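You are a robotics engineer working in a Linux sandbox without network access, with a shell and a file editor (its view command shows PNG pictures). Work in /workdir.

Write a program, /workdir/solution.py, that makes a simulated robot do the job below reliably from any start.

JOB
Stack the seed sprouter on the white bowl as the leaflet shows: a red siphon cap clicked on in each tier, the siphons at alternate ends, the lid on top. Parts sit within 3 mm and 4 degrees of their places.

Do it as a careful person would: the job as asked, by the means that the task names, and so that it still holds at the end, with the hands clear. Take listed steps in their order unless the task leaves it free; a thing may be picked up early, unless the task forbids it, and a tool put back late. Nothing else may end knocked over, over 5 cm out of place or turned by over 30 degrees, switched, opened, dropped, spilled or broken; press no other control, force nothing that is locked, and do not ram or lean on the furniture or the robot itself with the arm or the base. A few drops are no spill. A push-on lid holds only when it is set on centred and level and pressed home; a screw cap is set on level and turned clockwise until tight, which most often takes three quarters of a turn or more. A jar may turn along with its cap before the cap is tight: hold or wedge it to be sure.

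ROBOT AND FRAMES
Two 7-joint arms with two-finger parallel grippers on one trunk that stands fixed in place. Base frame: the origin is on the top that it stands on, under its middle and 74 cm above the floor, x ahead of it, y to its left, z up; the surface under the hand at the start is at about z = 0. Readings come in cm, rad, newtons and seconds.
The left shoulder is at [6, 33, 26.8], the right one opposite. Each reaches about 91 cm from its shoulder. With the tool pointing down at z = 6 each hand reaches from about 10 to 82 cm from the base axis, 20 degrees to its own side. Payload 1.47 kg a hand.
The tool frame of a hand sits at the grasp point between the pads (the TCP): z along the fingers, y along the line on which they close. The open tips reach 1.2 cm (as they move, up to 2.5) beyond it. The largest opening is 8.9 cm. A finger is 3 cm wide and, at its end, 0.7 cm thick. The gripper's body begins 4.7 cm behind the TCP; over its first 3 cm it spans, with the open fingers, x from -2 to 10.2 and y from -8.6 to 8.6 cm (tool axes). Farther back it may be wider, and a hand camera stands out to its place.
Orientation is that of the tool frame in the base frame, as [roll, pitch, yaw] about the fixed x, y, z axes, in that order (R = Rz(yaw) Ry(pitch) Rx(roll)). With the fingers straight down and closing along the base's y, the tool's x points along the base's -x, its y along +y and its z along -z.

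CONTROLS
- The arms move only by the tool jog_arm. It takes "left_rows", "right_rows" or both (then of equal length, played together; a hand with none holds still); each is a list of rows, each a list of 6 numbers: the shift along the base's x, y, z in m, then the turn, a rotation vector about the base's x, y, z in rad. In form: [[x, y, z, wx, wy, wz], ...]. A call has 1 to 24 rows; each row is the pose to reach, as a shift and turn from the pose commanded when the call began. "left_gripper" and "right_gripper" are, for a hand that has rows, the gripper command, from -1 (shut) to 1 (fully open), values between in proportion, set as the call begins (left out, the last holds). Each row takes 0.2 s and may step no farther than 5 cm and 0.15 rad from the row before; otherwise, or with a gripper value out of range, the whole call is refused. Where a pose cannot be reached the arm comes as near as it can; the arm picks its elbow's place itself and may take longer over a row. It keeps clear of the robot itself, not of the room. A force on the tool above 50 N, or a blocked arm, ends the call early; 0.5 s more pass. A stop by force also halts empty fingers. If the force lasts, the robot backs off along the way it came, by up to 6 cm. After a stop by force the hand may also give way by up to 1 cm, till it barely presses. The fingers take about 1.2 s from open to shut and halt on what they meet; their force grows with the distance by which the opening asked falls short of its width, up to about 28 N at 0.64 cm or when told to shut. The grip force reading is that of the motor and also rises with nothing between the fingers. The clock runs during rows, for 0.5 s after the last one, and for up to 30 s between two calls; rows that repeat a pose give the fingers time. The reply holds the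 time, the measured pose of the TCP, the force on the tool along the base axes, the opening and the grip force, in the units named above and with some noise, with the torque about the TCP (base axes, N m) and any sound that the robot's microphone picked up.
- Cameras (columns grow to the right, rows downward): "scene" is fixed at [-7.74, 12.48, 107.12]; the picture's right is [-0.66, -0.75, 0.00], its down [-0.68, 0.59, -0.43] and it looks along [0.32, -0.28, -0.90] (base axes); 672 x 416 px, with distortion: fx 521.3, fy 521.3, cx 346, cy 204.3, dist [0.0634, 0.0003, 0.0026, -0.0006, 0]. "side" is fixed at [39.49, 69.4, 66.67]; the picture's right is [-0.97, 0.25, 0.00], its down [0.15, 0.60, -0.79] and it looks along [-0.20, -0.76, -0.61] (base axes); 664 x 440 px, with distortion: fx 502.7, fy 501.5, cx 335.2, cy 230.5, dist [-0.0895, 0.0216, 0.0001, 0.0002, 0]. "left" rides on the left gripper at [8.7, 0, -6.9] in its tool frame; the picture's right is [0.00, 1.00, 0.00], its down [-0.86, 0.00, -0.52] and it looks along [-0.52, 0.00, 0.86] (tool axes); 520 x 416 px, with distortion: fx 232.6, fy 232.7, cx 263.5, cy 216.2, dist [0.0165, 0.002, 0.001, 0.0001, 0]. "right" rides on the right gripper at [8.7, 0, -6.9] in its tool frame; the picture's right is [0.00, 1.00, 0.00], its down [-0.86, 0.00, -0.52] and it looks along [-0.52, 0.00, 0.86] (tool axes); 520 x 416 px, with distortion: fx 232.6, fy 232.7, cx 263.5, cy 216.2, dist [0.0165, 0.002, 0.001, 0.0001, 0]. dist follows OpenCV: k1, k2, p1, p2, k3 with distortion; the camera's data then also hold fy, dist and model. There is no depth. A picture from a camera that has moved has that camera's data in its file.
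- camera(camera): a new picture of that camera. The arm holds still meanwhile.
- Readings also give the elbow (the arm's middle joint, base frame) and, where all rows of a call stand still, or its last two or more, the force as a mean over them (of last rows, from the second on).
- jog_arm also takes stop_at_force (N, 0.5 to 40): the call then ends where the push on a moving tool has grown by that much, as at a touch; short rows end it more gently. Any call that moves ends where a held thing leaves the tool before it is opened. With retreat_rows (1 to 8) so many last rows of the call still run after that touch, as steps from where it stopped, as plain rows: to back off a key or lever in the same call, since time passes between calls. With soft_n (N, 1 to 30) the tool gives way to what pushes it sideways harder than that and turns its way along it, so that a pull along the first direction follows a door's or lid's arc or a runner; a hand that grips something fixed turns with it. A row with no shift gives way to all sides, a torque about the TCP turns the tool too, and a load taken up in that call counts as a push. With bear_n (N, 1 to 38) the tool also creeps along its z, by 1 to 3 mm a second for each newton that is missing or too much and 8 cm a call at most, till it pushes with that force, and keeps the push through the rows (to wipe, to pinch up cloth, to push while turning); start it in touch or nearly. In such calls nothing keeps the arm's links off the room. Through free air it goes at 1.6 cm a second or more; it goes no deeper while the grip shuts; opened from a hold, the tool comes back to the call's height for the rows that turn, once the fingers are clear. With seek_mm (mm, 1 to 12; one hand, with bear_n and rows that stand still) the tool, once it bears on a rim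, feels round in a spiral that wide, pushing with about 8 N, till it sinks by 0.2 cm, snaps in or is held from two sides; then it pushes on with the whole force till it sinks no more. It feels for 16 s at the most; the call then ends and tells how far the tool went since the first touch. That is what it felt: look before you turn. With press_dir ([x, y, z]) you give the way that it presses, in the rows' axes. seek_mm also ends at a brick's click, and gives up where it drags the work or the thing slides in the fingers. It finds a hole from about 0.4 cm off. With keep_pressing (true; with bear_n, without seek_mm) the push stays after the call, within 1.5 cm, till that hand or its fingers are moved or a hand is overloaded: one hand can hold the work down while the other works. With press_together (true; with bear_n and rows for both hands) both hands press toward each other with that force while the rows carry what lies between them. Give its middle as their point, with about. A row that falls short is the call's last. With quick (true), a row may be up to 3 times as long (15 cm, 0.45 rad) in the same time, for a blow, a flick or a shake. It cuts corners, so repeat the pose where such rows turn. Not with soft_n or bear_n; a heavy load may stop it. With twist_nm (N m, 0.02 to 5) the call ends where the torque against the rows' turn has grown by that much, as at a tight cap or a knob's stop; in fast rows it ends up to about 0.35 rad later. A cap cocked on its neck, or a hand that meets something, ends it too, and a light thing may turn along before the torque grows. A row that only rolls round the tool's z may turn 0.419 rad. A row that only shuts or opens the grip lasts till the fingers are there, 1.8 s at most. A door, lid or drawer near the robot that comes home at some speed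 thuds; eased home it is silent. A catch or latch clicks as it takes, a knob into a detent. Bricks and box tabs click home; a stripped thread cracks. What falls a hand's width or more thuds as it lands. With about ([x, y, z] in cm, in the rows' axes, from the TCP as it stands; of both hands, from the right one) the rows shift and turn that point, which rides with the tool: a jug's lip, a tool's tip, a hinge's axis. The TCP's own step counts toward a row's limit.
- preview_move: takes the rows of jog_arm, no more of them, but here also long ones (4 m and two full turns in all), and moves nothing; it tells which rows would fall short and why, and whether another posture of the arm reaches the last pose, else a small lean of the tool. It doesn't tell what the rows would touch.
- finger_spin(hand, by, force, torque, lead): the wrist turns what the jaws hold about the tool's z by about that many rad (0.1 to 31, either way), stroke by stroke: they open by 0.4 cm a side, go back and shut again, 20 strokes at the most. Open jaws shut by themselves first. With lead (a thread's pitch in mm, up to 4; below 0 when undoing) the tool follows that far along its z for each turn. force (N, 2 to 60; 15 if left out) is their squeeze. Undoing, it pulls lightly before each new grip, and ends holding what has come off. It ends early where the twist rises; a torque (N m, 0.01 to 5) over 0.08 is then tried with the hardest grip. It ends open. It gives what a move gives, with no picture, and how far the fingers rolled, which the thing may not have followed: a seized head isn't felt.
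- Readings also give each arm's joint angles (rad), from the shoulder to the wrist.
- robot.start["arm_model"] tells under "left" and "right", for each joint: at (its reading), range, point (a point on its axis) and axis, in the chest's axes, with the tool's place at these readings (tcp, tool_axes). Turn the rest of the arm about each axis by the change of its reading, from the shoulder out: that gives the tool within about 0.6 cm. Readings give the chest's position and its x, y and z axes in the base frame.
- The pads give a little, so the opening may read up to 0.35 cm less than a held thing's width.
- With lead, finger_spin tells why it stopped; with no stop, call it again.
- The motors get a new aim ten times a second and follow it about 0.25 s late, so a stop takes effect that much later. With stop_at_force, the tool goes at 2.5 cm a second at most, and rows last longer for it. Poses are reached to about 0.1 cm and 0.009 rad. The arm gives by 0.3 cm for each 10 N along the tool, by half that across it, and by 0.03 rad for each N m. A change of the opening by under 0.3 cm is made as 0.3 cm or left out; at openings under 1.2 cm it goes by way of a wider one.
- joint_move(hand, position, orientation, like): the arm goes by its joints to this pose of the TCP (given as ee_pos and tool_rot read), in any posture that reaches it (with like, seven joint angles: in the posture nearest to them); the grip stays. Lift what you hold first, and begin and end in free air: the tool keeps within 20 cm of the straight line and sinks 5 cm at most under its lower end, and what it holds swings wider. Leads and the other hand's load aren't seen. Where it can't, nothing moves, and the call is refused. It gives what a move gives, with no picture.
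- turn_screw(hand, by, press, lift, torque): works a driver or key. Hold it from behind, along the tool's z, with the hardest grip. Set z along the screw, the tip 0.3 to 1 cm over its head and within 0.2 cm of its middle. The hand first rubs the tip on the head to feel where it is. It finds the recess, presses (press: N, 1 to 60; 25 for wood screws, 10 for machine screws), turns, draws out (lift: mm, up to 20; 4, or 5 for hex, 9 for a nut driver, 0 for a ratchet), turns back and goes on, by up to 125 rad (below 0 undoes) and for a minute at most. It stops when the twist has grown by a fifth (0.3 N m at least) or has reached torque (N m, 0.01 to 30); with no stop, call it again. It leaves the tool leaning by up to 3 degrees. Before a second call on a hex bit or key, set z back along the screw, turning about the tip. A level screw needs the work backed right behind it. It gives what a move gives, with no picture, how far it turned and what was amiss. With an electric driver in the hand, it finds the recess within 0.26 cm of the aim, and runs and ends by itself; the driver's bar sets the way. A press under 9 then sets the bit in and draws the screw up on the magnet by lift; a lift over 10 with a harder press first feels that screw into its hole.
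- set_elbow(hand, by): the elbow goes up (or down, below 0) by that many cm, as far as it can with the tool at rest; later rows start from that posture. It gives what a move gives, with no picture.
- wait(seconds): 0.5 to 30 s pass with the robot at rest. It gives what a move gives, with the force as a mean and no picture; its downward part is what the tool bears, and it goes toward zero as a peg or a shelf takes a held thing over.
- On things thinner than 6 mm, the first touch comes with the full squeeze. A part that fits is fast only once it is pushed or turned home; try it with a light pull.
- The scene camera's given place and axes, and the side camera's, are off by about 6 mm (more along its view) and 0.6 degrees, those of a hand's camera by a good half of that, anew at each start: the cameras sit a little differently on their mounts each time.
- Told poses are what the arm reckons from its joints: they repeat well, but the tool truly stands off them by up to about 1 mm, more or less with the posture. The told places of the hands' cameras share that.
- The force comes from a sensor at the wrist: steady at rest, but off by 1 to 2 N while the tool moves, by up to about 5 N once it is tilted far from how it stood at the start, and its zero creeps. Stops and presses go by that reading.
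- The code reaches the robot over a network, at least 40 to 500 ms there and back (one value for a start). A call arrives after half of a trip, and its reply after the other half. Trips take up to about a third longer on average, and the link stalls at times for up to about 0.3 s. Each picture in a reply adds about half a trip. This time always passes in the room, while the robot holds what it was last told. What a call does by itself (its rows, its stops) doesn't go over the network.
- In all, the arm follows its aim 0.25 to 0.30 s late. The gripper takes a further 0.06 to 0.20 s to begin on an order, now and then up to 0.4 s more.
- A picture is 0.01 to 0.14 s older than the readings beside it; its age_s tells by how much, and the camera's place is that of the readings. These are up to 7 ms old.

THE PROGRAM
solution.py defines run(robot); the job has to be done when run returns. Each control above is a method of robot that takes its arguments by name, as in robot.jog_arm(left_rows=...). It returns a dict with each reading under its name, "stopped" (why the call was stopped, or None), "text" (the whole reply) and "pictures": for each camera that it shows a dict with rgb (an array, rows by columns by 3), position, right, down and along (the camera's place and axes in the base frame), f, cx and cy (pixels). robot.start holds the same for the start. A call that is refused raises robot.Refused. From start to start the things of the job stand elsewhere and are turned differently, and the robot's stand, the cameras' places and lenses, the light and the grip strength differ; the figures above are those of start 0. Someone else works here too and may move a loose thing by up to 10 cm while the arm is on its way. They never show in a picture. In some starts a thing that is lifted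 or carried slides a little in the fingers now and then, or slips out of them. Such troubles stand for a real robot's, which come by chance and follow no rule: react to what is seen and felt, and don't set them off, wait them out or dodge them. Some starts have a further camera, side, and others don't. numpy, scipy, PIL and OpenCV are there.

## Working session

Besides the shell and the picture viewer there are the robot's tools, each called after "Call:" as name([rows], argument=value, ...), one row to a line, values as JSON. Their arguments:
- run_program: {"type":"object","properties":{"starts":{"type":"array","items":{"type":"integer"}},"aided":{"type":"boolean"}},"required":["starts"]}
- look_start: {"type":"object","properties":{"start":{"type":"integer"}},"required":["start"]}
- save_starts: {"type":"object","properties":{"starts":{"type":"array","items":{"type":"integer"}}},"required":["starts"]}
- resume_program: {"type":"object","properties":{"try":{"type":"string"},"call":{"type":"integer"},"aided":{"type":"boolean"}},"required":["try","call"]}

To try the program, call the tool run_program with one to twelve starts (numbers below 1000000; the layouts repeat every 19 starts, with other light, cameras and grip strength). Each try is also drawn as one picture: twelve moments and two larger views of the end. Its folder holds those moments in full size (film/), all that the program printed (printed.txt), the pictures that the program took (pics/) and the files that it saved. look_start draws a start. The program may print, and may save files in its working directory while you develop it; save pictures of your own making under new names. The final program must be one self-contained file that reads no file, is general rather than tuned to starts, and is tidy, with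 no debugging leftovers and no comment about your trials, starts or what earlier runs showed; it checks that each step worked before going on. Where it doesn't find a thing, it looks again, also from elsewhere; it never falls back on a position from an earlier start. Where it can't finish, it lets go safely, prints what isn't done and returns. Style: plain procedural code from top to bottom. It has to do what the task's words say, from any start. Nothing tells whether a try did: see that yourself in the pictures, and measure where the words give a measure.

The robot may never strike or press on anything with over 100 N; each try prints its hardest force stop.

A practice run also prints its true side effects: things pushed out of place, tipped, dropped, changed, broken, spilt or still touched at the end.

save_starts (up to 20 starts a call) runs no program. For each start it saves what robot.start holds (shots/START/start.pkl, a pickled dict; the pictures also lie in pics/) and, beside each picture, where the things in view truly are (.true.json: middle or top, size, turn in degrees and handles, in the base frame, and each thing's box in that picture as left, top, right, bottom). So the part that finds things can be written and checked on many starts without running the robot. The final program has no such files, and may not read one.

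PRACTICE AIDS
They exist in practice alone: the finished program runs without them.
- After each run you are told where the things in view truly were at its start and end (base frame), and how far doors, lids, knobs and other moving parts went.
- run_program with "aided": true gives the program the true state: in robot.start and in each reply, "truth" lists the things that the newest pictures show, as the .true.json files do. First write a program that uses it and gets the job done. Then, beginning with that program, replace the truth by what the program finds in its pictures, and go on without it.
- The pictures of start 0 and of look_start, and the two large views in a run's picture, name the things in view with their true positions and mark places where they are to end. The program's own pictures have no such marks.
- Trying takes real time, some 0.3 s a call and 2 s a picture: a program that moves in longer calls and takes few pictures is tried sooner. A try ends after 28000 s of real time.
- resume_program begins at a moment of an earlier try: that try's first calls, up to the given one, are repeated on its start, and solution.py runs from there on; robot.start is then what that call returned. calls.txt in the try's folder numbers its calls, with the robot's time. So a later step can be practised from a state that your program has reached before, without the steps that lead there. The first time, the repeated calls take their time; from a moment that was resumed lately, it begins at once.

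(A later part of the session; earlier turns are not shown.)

Call:
run_program(starts=[5000,5001,5002,5003,5004,5005,5006,5007,5008,5009,5010,5011])

```text
start 5000: the program ran to its end; ended at 692 s after 452 calls; force stops 0; side effects: none; picture: runs/041_start5000/film.png
truly, at the start (base frame, cm): drip bowl middle [38.8, -7.0, 2.4], turned -170.0 degrees; sprouting tier middle [34.8, 10.2, 2.9], turned -8.0 degrees; sprouting tier middle [36.9, 30.9, 2.9], turned -105.0 degrees; sprouting tier middle [39.9, -22.8, 2.9], turned 0.0 degrees; sprouter lid middle [43.2, -41.3, 2.4], turned -57.0 degrees; siphon cap middle [29.0, -20.4, 1.8], turned 62.0 degrees; siphon cap middle [27.7, -29.4, 2.0], turned -90.0 degrees; siphon cap middle [20.6, -35.3, 0.9], turned 68.0 degrees; sprouter leaflet middle [62.8, -2.1, 13.3], turned -90.0 degrees; tray board middle [37.8, 19.9, 0.5], turned -93.0 degrees; siphon board middle [36.9, -29.4, 0.5], turned -90.0 degrees
truly, at the end (base frame, cm): drip bowl middle [38.8, -7.0, 2.4], turned -170.0 degrees; sprouting tier middle [38.9, -7.1, 9.6], turned 10.0 degrees; sprouting tier middle [38.8, -7.2, 13.0], turned -170.0 degrees; sprouting tier middle [38.8, -7.0, 6.2], turned -170.0 degrees; sprouter lid middle [38.8, -7.2, 15.9], turned 10.0 degrees; siphon cap middle [34.1, -7.8, 6.1], turned 105.0 degrees; siphon cap middle [43.6, -6.2, 9.5], turned -137.0 degrees; siphon cap middle [34.1, -8.0, 12.9], turned -157.0 degrees; siphon board middle [36.9, -29.4, 0.5], turned -90.0 degrees; tray board middle [37.8, 19.9, 0.5], turned -93.0 degrees
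The sprouter is stacked.

start 5001: the program ran to its end; ended at 727 s after 518 calls; force stops 0; side effects: none; picture: runs/041_start5001/film.png
truly, at the start (base frame, cm): drip bowl middle [33.4, 5.1, 2.4], turned 113.0 degrees; sprouting tier middle [37.0, 22.6, 2.9], turned -2.0 degrees; sprouting tier middle [41.7, 40.7, 2.9], turned 73.0 degrees; sprouting tier middle [39.9, -12.8, 2.9], turned 0.0 degrees; sprouter lid middle [42.6, -28.3, 2.4], turned -82.0 degrees; siphon cap middle [27.6, -9.3, 1.8], turned -87.0 degrees; siphon cap middle [29.4, -17.9, 1.8], turned -26.0 degrees; siphon cap middle [23.1, -21.6, 1.1], turned -171.0 degrees; siphon board middle [36.9, -19.4, 0.5], turned -90.0 degrees; tray board middle [37.3, 29.2, 0.5], turned -92.0 degrees; sprouter leaflet middle [62.5, 13.1, 13.3], turned -92.0 degrees
truly, at the end (base frame, cm): drip bowl middle [33.4, 5.1, 2.4], turned 113.0 degrees; sprouting tier middle [33.6, 5.3, 9.6], turned -67.0 degrees; sprouting tier middle [33.6, 5.2, 13.0], turned 112.0 degrees; sprouting tier middle [33.5, 5.2, 6.2], turned 113.0 degrees; sprouter lid middle [33.6, 5.2, 15.9], turned -68.0 degrees; siphon cap middle [31.6, 9.6, 6.1], turned 149.0 degrees; siphon cap middle [35.4, 0.8, 9.5], turned -73.0 degrees; siphon cap middle [31.8, 9.6, 12.9], turned -143.0 degrees; tray board middle [37.3, 29.2, 0.5], turned -92.0 degrees; siphon board middle [36.9, -19.4, 0.5], turned -90.0 degrees; sprouter leaflet middle [62.5, 13.1, 13.3], turned -92.0 degrees
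The sprouter is stacked.

start 5002: the program ran to its end; ended at 715 s after 482 calls; force stops 0; side effects: none; picture: runs/041_start5002/film.png
truly, at the start (base frame, cm): drip bowl middle [36.8, 4.9, 2.4], turned -73.0 degrees; sprouting tier middle [33.8, 25.0, 2.9], turned 169.0 degrees; sprouting tier middle [44.7, 39.6, 2.9], turned 170.0 degrees; sprouting tier middle [39.9, -12.8, 2.9], turned 0.0 degrees; sprouter lid middle [42.4, -30.6, 2.4], turned 69.0 degrees; siphon cap middle [27.7, -13.4, 2.0], turned -90.0 degrees; siphon cap middle [30.8, -20.3, 1.8], turned 79.0 degrees; siphon cap middle [22.1, -29.7, 0.8], turned 57.0 degrees; siphon board middle [36.9, -19.4, 0.5], turned -90.0 degrees; tray board middle [39.0, 30.6, 0.5], turned -100.0 degrees; sprouter leaflet middle [63.2, 1.0, 13.3], turned -91.0 degrees
truly, at the end (base frame, cm): drip bowl middle [36.8, 4.9, 2.4], turned -73.0 degrees; sprouting tier middle [36.9, 4.9, 9.6], turned 107.0 degrees; sprouting tier middle [36.8, 4.9, 13.0], turned -73.0 degrees; sprouting tier middle [36.8, 4.9, 6.2], turned -73.0 degrees; sprouter lid middle [36.9, 4.8, 15.9], turned 107.0 degrees; siphon cap middle [38.3, 0.3, 6.1], turned -9.0 degrees; siphon cap middle [35.5, 9.5, 9.5], turned -84.0 degrees; siphon cap middle [38.2, 0.3, 12.9], turned 91.0 degrees; tray board middle [39.0, 30.6, 0.5], turned -100.0 degrees; siphon board middle [36.9, -19.4, 0.5], turned -90.0 degrees
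The sprouter is stacked.

start 5003: the program ran to its end; ended at 753 s after 492 calls; force stops 0; side effects: none; picture: runs/041_start5003/film.png
truly, at the start (base frame, cm): drip bowl middle [33.3, -3.4, 2.4], turned -72.0 degrees; sprouting tier middle [31.9, 18.6, 2.9], turned 10.0 degrees; sprouting tier middle [33.2, 30.3, 2.9], turned 10.0 degrees; sprouting tier middle [39.0, -22.3, 2.9], turned 6.0 degrees; sprouter lid middle [38.7, -41.9, 2.3], turned -16.0 degrees; siphon cap middle [29.0, -23.3, 1.8], turned 41.0 degrees; siphon cap middle [28.0, -28.9, 1.8], turned 22.0 degrees; siphon cap middle [19.5, -39.4, 0.9], turned -34.0 degrees; sprouter leaflet middle [62.2, -0.7, 13.3], turned -93.0 degrees; siphon board middle [36.6, -29.2, 0.5], turned -84.0 degrees; tray board middle [34.4, 23.8, 0.5], turned -80.0 degrees
truly, at the end (base frame, cm): drip bowl middle [33.3, -3.4, 2.4], turned -72.0 degrees; sprouting tier middle [33.3, -3.3, 9.6], turned 108.0 degrees; sprouting tier middle [33.3, -3.4, 13.0], turned -73.0 degrees; sprouting tier middle [33.3, -3.4, 6.2], turned -72.0 degrees; sprouter lid middle [33.3, -3.4, 15.9], turned 107.0 degrees; siphon cap middle [34.8, -7.9, 6.1], turned -64.0 degrees; siphon cap middle [31.9, 1.2, 9.5], turned -16.0 degrees; siphon cap middle [34.7, -8.0, 12.9], turned -11.0 degrees; siphon board middle [36.6, -29.2, 0.5], turned -84.0 degrees; tray board middle [34.4, 23.8, 0.5], turned -80.0 degrees
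The sprouter is stacked.

start 5004: the program ran to its end; ended at 842 s after 581 calls; force stops 0; side effects: none; picture: runs/041_start5004/film.png
truly, at the start (base frame, cm): drip bowl middle [34.5, -4.8, 2.4], turned -89.0 degrees; sprouting tier middle [38.2, 12.5, 2.9], turned 25.0 degrees; sprouting tier middle [32.4, 31.3, 2.9], turned 33.0 degrees; sprouting tier middle [39.9, -22.3, 2.9], turned 2.0 degrees; sprouter lid middle [40.7, -44.1, 2.1], turned -36.0 degrees; siphon cap middle [29.0, -17.4, 1.7], turned 67.0 degrees; siphon cap middle [27.9, -29.3, 2.0], turned -88.0 degrees; siphon cap middle [21.7, -36.1, 0.9], turned 56.0 degrees; sprouter leaflet middle [62.7, 0.7, 13.3], turned -90.0 degrees; siphon board middle [37.1, -29.0, 0.5], turned -88.0 degrees; tray board middle [34.9, 20.0, 0.5], turned -86.0 degrees
truly, at the end (base frame, cm): drip bowl middle [34.5, -4.8, 2.4], turned -88.0 degrees; sprouting tier middle [34.5, -4.8, 9.6], turned 93.0 degrees; sprouting tier middle [34.5, -4.8, 13.0], turned -86.0 degrees; sprouting tier middle [34.5, -4.8, 6.2], turned -88.0 degrees; sprouter lid middle [34.4, -4.8, 15.9], turned 95.0 degrees; siphon cap middle [34.7, -9.6, 6.1], turned -53.0 degrees; siphon cap middle [34.2, 0.0, 9.5], turned -67.0 degrees; siphon cap middle [34.8, -9.6, 12.9], turned -105.0 degrees; siphon board middle [37.1, -29.0, 0.5], turned -88.0 degrees; tray board middle [34.9, 20.0, 0.5], turned -86.0 degrees
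The sprouter is stacked.

start 5005: the program ran to its end; ended at 836 s after 576 calls; force stops 0; side effects: none; picture: runs/041_start5005/film.png
truly, at the start (base frame, cm): drip bowl middle [26.4, 11.2, 2.4], turned -37.0 degrees; sprouting tier middle [26.9, 28.0, 2.9], turned 0.0 degrees; sprouting tier middle [30.4, 46.3, 2.9], turned -162.0 degrees; sprouting tier middle [30.0, -7.1, 2.9], turned 0.0 degrees; sprouter lid middle [29.6, -23.4, 2.4], turned -55.0 degrees; siphon cap middle [19.3, -1.8, 1.8], turned 57.0 degrees; siphon cap middle [17.8, -13.7, 2.0], turned -90.0 degrees; siphon cap middle [10.7, -23.7, 0.9], turned 44.0 degrees; sprouter leaflet middle [51.0, 11.7, 13.3], turned -92.0 degrees; tray board middle [26.9, 34.6, 0.5], turned -90.0 degrees; siphon board middle [27.0, -13.7, 0.5], turned -90.0 degrees
truly, at the end (base frame, cm): drip bowl middle [26.4, 11.2, 2.4], turned -37.0 degrees; sprouting tier middle [26.4, 11.1, 9.6], turned 143.0 degrees; sprouting tier middle [26.3, 11.0, 13.0], turned -37.0 degrees; sprouting tier middle [26.4, 11.1, 6.2], turned -37.0 degrees; sprouter lid middle [26.2, 11.1, 15.9], turned -37.0 degrees; siphon cap middle [30.3, 8.3, 6.1], turned -13.0 degrees; siphon cap middle [22.6, 13.9, 9.5], turned -119.0 degrees; siphon cap middle [30.2, 8.2, 12.9], turned -75.0 degrees; tray board middle [26.9, 34.6, 0.5], turned -90.0 degrees; sprouter leaflet middle [51.0, 11.7, 13.3], turned -92.0 degrees; siphon board middle [27.0, -13.7, 0.5], turned -90.0 degrees
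The sprouter is stacked.

start 5006: the program ran to its end; ended at 803 s after 493 calls; force stops 0; side effects: none; picture: runs/041_start5006/film.png
truly, at the start (base frame, cm): drip bowl middle [33.0, -4.8, 2.4], turned -54.0 degrees; sprouting tier middle [36.6, 12.5, 2.9], turned -2.0 degrees; sprouting tier middle [45.4, 27.3, 2.9], turned 72.0 degrees; sprouting tier middle [39.9, -22.8, 2.9], turned 0.0 degrees; sprouter lid middle [37.8, -40.4, 2.4], turned -156.0 degrees; siphon cap middle [29.7, -20.1, 1.8], turned -38.0 degrees; siphon cap middle [30.0, -28.4, 1.8], turned 63.0 degrees; siphon cap middle [19.0, -36.2, 0.9], turned -165.0 degrees; siphon board middle [36.9, -29.4, 0.5], turned -90.0 degrees; tray board middle [36.8, 19.1, 0.5], turned -92.0 degrees; sprouter leaflet middle [61.3, -8.2, 13.3], turned -88.0 degrees
truly, at the end (base frame, cm): drip bowl middle [33.0, -4.8, 2.4], turned -54.0 degrees; sprouting tier middle [33.1, -4.9, 9.6], turned 126.0 degrees; sprouting tier middle [33.1, -4.9, 13.0], turned -54.0 degrees; sprouting tier middle [33.0, -4.8, 6.2], turned -54.0 degrees; sprouter lid middle [33.0, -4.9, 15.9], turned -54.0 degrees; siphon cap middle [35.8, -8.7, 6.1], turned 72.0 degrees; siphon cap middle [30.2, -1.0, 9.5], turned -2.0 degrees; siphon cap middle [35.9, -8.8, 12.9], turned 176.0 degrees; siphon board middle [36.9, -29.4, 0.5], turned -90.0 degrees; tray board middle [36.8, 19.1, 0.5], turned -92.0 degrees
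The sprouter is stacked.

start 5007: the program ran to its end; ended at 968 s after 603 calls; force stops 0; side effects: none; picture: runs/041_start5007/film.png
truly, at the start (base frame, cm): drip bowl middle [23.8, 5.0, 2.4], turned 103.0 degrees; sprouting tier middle [28.6, 21.7, 2.9], turned 4.0 degrees; sprouting tier middle [27.6, 34.8, 2.9], turned 4.0 degrees; sprouting tier middle [29.9, -12.6, 2.9], turned -2.0 degrees; sprouter lid middle [32.1, -32.5, 2.3], turned 163.0 degrees; siphon cap middle [17.7, -12.8, 2.0], turned -92.0 degrees; siphon cap middle [18.1, -20.7, 1.8], turned -111.0 degrees; siphon cap middle [10.3, -23.3, 0.9], turned -70.0 degrees; sprouter leaflet middle [51.4, 7.0, 13.3], turned -87.0 degrees; tray board middle [28.1, 28.2, 0.5], turned -86.0 degrees; siphon board middle [26.7, -19.1, 0.5], turned -92.0 degrees
truly, at the end (base frame, cm): drip bowl middle [23.8, 5.0, 2.4], turned 103.0 degrees; sprouting tier middle [23.8, 5.1, 9.6], turned -77.0 degrees; sprouting tier middle [23.7, 5.0, 13.0], turned 103.0 degrees; sprouting tier middle [23.8, 5.1, 6.2], turned 103.0 degrees; sprouter lid middle [23.7, 5.0, 15.9], turned -77.0 degrees; siphon cap middle [22.7, 9.8, 6.1], turned -163.0 degrees; siphon cap middle [24.8, 0.4, 9.5], turned -136.0 degrees; siphon cap middle [22.7, 9.7, 12.9], turned -111.0 degrees; tray board middle [28.1, 28.2, 0.5], turned -86.0 degrees; siphon board middle [26.7, -19.1, 0.5], turned -92.0 degrees; sprouter leaflet middle [51.4, 7.0, 13.3], turned -87.0 degrees
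The sprouter is stacked.

start 5008: the program ran to its end; ended at 987 s after 662 calls; force stops 0; side effects: none; picture: runs/041_start5008/film.png
truly, at the start (base frame, cm): drip bowl middle [25.6, 9.7, 2.4], turned -99.0 degrees; sprouting tier middle [27.2, 26.9, 2.9], turned -5.0 degrees; sprouting tier middle [27.7, 44.7, 2.9], turned -77.0 degrees; sprouting tier middle [31.1, -7.7, 2.9], turned -1.0 degrees; sprouter lid middle [32.0, -24.8, 2.4], turned 12.0 degrees; siphon cap middle [21.0, -6.4, 1.8], turned 60.0 degrees; siphon cap middle [18.8, -14.1, 2.0], turned -91.0 degrees; siphon cap middle [10.9, -21.4, 0.9], turned -134.0 degrees; sprouter leaflet middle [49.7, 21.4, 13.3], turned -90.0 degrees; siphon board middle [28.0, -14.3, 0.5], turned -91.0 degrees; tray board middle [27.8, 33.5, 0.5], turned -95.0 degrees
truly, at the end (base frame, cm): drip bowl middle [25.6, 9.7, 2.4], turned -99.0 degrees; sprouting tier middle [25.6, 9.9, 9.6], turned 82.0 degrees; sprouting tier middle [25.5, 9.9, 13.0], turned -98.0 degrees; sprouting tier middle [25.6, 9.8, 6.2], turned -98.0 degrees; sprouter lid middle [25.5, 9.8, 15.9], turned 82.0 degrees; siphon cap middle [24.9, 5.0, 6.1], turned -91.0 degrees; siphon cap middle [26.3, 14.6, 9.5], turned -17.0 degrees; siphon cap middle [24.8, 5.1, 12.9], turned -71.0 degrees; sprouter leaflet middle [49.7, 21.4, 13.3], turned -90.0 degrees; tray board middle [27.8, 33.5, 0.5], turned -95.0 degrees; siphon board middle [28.0, -14.3, 0.5], turned -91.0 degrees
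The sprouter is stacked.

start 5009: the program ran to its end; ended at 1024 s after 612 calls; force stops 0; side effects: none; picture: runs/041_start5009/film.png
truly, at the start (base frame, cm): drip bowl middle [32.6, 0.1, 2.4], turned 150.0 degrees; sprouting tier middle [35.0, 16.1, 2.9], turned -3.0 degrees; sprouting tier middle [39.1, 31.6, 2.9], turned -92.0 degrees; sprouting tier middle [35.2, -16.0, 2.9], turned 173.0 degrees; sprouter lid middle [34.9, -31.0, 2.4], turned 0.0 degrees; siphon cap middle [22.7, -18.4, 2.0], turned -90.0 degrees; siphon cap middle [22.7, -24.4, 2.0], turned -90.0 degrees; siphon cap middle [19.0, -27.5, 1.2], turned -170.0 degrees; sprouter leaflet middle [56.4, 0.1, 13.3], turned -90.0 degrees; tray board middle [35.4, 22.7, 0.5], turned -93.0 degrees; siphon board middle [31.9, -24.4, 0.5], turned -90.0 degrees
truly, at the end (base frame, cm): drip bowl middle [32.6, 0.2, 2.4], turned 150.0 degrees; sprouting tier middle [25.9, -7.8, 6.5], turned -30.0 degrees; sprouting tier middle [33.4, 19.5, 2.9], turned 178.0 degrees; sprouting tier middle [27.5, -5.0, 5.1], turned 150.0 degrees; sprouter lid middle [34.9, -31.0, 2.4], turned 0.0 degrees; siphon cap middle [23.4, -2.6, 5.1], turned -71.0 degrees; siphon cap middle [30.2, -10.1, 6.4], turned -26.0 degrees; siphon cap middle [19.0, -27.5, 1.2], turned -170.0 degrees; siphon board middle [31.9, -24.4, 0.5], turned -90.0 degrees; tray board middle [35.4, 22.7, 0.5], turned -93.0 degrees
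Not done: tier 3, the cap of tier 3, the lid.

start 5010: the program ran to its end; ended at 747 s after 485 calls; force stops 0; side effects: none; picture: runs/041_start5010/film.png
truly, at the start (base frame, cm): drip bowl middle [35.5, 3.7, 2.4], turned 23.0 degrees; sprouting tier middle [39.7, 21.6, 2.9], turned 11.0 degrees; sprouting tier middle [36.2, 37.7, 2.9], turned 126.0 degrees; sprouting tier middle [41.8, -13.5, 2.9], turned -170.0 degrees; sprouter lid middle [42.1, -28.8, 2.4], turned -86.0 degrees; siphon cap middle [27.7, -13.4, 2.0], turned -90.0 degrees; siphon cap middle [30.7, -21.8, 1.8], turned -136.0 degrees; siphon cap middle [20.9, -25.8, 0.9], turned 70.0 degrees; siphon board middle [36.9, -19.4, 0.5], turned -90.0 degrees; sprouter leaflet middle [62.4, 0.6, 13.3], turned -87.0 degrees; tray board middle [38.5, 28.1, 0.5], turned -79.0 degrees
truly, at the end (base frame, cm): drip bowl middle [35.6, 3.7, 2.4], turned 23.0 degrees; sprouting tier middle [35.6, 3.8, 9.6], turned -156.0 degrees; sprouting tier middle [35.6, 3.8, 13.0], turned 25.0 degrees; sprouting tier middle [35.6, 3.8, 6.2], turned 24.0 degrees; sprouter lid middle [35.6, 3.8, 15.9], turned 25.0 degrees; siphon cap middle [40.0, 5.7, 6.1], turned -29.0 degrees; siphon cap middle [31.3, 1.9, 9.5], turned -136.0 degrees; siphon cap middle [39.9, 5.8, 12.9], turned -171.0 degrees; tray board middle [38.5, 28.1, 0.5], turned -79.0 degrees; siphon board middle [36.9, -19.4, 0.5], turned -90.0 degrees
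The sprouter is stacked.

start 5011: the program ran to its end; ended at 612 s after 437 calls; force stops 0; side effects: none; picture: runs/041_start5011/film.png
truly, at the start (base frame, cm): drip bowl middle [27.2, -4.8, 2.4], turned 41.0 degrees; sprouting tier middle [33.1, 12.8, 2.9], turned -3.0 degrees; sprouting tier middle [31.8, 30.9, 2.9], turned 8.0 degrees; sprouting tier middle [36.6, -23.0, 2.9], turned 94.0 degrees; sprouter lid middle [39.6, -42.7, 2.3], turned 134.0 degrees; siphon cap middle [25.2, -24.3, 1.8], turned -7.0 degrees; siphon cap middle [22.7, -29.4, 2.0], turned -90.0 degrees; siphon cap middle [24.2, -37.5, 1.8], turned 52.0 degrees; sprouter leaflet middle [56.0, -4.6, 13.3], turned -90.0 degrees; siphon board middle [31.9, -29.4, 0.5], turned -90.0 degrees; tray board middle [33.5, 19.4, 0.5], turned -93.0 degrees
truly, at the end (base frame, cm): drip bowl middle [27.2, -4.8, 2.4], turned 41.0 degrees; sprouting tier middle [27.2, -4.8, 9.6], turned -139.0 degrees; sprouting tier middle [27.2, -4.8, 13.0], turned 41.0 degrees; sprouting tier middle [27.2, -4.8, 6.2], turned 41.0 degrees; sprouter lid middle [27.2, -4.7, 15.9], turned -139.0 degrees; siphon cap middle [30.9, -1.6, 6.1], turned -47.0 degrees; siphon cap middle [23.6, -8.0, 9.5], turned -122.0 degrees; siphon cap middle [30.8, -1.6, 12.9], turned 68.0 degrees; siphon board middle [31.9, -29.4, 0.5], turned -90.0 degrees; tray board middle [33.5, 19.4, 0.5], turned -93.0 degrees; sprouter leaflet middle [56.0, -4.6, 13.3], turned -90.0 degrees
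The sprouter is stacked.
```

View /workdir/runs/041_start5009/film.png

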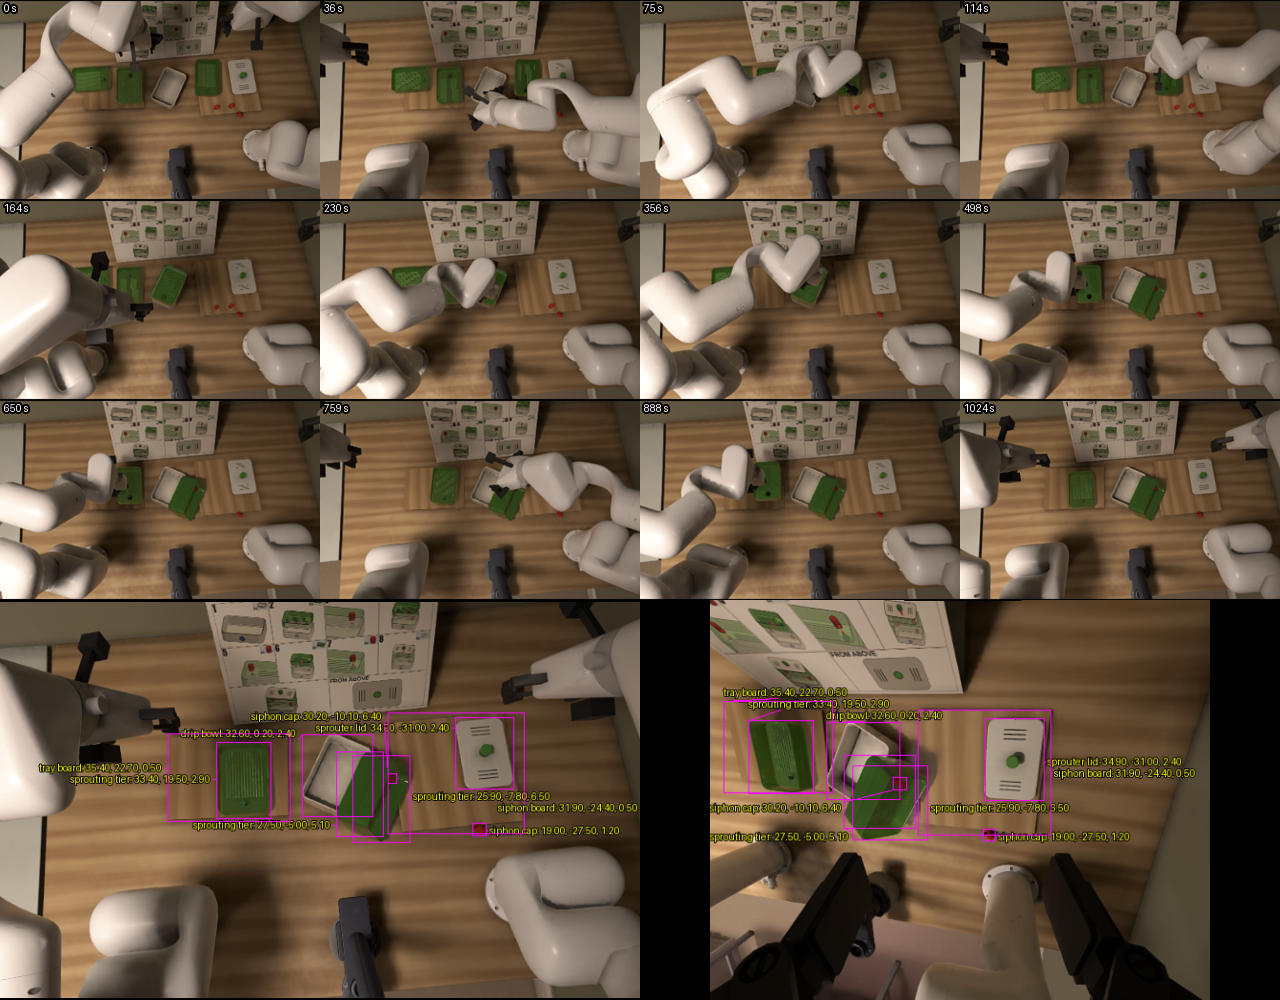

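```bash
cd /workdir; ls runs/041_start5009; ls runs/041_start5009/pics | wc -l; sed -n 1,3p runs/041_start5009/calls.txt | cut -c1-250; grep -n -i -E "stop|left the|heard" runs/041_start5009/calls.txt | grep -v "stop_at" | cut -c1-200 | head
```

```text
calls.txt
film
film.png
pics
printed.txt
solution.py
200
1 1.3 s joint_move
2 2.5 s joint_move
3 3.8 s joint_move
```

```bash
cd /workdir && awk '$2>395 && $2<500' runs/041_start5009/calls.txt | awk '{printf "%s:%s:%s ", $1,$2,substr($4,1,5)}'; echo; ls runs/041_start5009/pics | grep png | tr '\n' ' ' | cut -c1-1500; grep -c camera runs/041_start5009/calls.txt; grep -n camera runs/041_start5009/calls.txt | awk '{n++; if ($2>380 && $2<520) printf "%d@%s ", n,$2}'
```

```text
250:395.3:wait 251:395.6:camer 252:399.5:jog_a 253:402.6:jog_a 254:404.2:jog_a 255:405.9:jog_a 256:407.9:jog_a 257:409.8:joint 258:412.4:joint 259:413.7:wait 260:414.0:camer 261:416.8:joint 262:419.0:joint 263:423.9:jog_a 264:426.0:jog_a 265:427.5:jog_a 266:429.2:jog_a 267:431.1:joint 268:432.9:joint 269:434.9:joint 270:436.2:joint 271:437.6:joint 272:439.1:joint 273:440.4:wait 274:440.7:camer 275:442.5:joint 276:443.9:joint 277:445.2:joint 278:446.6:joint 279:448.4:joint 280:449.7:wait 281:450.0:camer 282:452.2:jog_a 283:453.5:wait 284:453.8:camer 285:456.2:joint 286:459.9:joint 287:461.1:wait 288:461.4:camer 289:465.9:joint 290:467.9:jog_a 291:469.2:wait 292:469.5:camer 293:470.8:jog_a 294:471.9:jog_a 295:473.0:jog_a 296:476.7:jog_a 297:479.9:jog_a 298:481.5:jog_a 299:483.2:jog_a 300:485.1:jog_a 301:486.6:joint 302:488.1:joint 303:489.4:wait 304:489.7:camer 305:491.6:joint 306:493.0:joint 307:497.9:jog_a 
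000_left.png 000_right.png 000_scene.png 000_side.png 010_right.png 012_left.png 018_right.png 022_right.png 025_right.png 029_right.png 033_right.png 036_right.png 044_left.png 048_left.png 052_left.png 055_left.png 059_left.png 063_left.png 071_right.png 076_right.png 089_right.png 096_right.png 110_right.png 114_right.png 120_right.png 130_left.png 142_left.png 148_left.png 162_left.png 181_left.png 185_left.png 189_left.png 199_left.png 206_left.png 220_left.png 223_left.png 227_left.png 231_left.png 243_left.png 249_left.png 262_left.png 283_left.png 286_left.png 290_left.png 300_left.png 315_right.png 323_right.png 326_left.png 330_left.png 334_left.png 347_left.png 362_right.png 370_right.png 373_left.png 377_left.png 381_left.png 391_left.png 406_right.png 413_right.png 416_left.png 420_left.png 425_left.png 434_left.png 449_right.png 458_left.png 461_left.png 465_left.png 468_left.png 473_left.png 477_left.png 483_right.png 485_left.png 490_left.png 494_left.png 510_right.png 517_right.png 520_left.png 524_left.png 528_left.png 538_left.png 552_right.png 560_right.png 563_left.png 567_left.png 571_left.png 583_left.png 598_right.png 605_right.png 608_left.png 612_left.png 617_left.png 633_right.png 642_left.png 646_left.png 649_left.png 652_left.png 657_left.png 661_left.png 667_right.png 669_left.png 
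96
38@384.8 39@389.5 40@395.6 41@414.0 42@440.7 43@450.0 44@453.8 45@461.4 46@469.5 47@489.7 48@516.5 
```

```bash
cd /workdir; ls; ls src; wc -l src/*.py solution.py; ls tries 2>/dev/null | tail -15
```

```text
build.py
dev_balls.py
dev_c7.py
dev_c8.py
dev_cam.py
dev_capdrops.py
dev_carry.py
dev_cov.py
dev_drift.py
dev_ends.py
dev_ends2.py
dev_ends3.py
dev_env.py
dev_fit0.py
dev_foot.py
dev_h1.py
dev_h2.py
dev_h3.py
dev_held.py
dev_kin.py
dev_l2.py
dev_leaf.py
dev_leaf2.py
dev_like.py
dev_list.py
dev_log.sh
dev_m.py
dev_near.py
dev_pic.py
dev_plan.py
dev_rand.py
dev_reach.py
dev_ref.py
dev_rel.py
dev_retry.py
dev_set.py
dev_show.py
dev_slips.py
dev_sph.py
dev_sub.py
dev_sum.py
dev_swing.py
dev_swing2.py
dev_swing3.py
dev_t1.py
dev_tape.py
dev_v1.py
dev_v2.py
dev_v3.py
dev_wrap.py
dev_x.py
ends.pkl
ex1.py
ex10.py
ex11.py
ex2.py
ex3.py
ex4.py
ex5.py
ex6.py
ex7.py
ex8.py
ex9.py
ex_fault.py
ex_up.py
lib0.py
lib1.py
lib2.py
pics
runs
shots
solution.py
src
start0
v
a_head.py
b_motion.py
c_vision.py
d_look.py
e_handle.py
f_caps.py
g_run.py
   130 src/a_head.py
   460 src/b_motion.py
   428 src/c_vision.py
   284 src/d_look.py
   346 src/e_handle.py
   284 src/f_caps.py
    85 src/g_run.py
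  1995 solution.py
  4012 total
```

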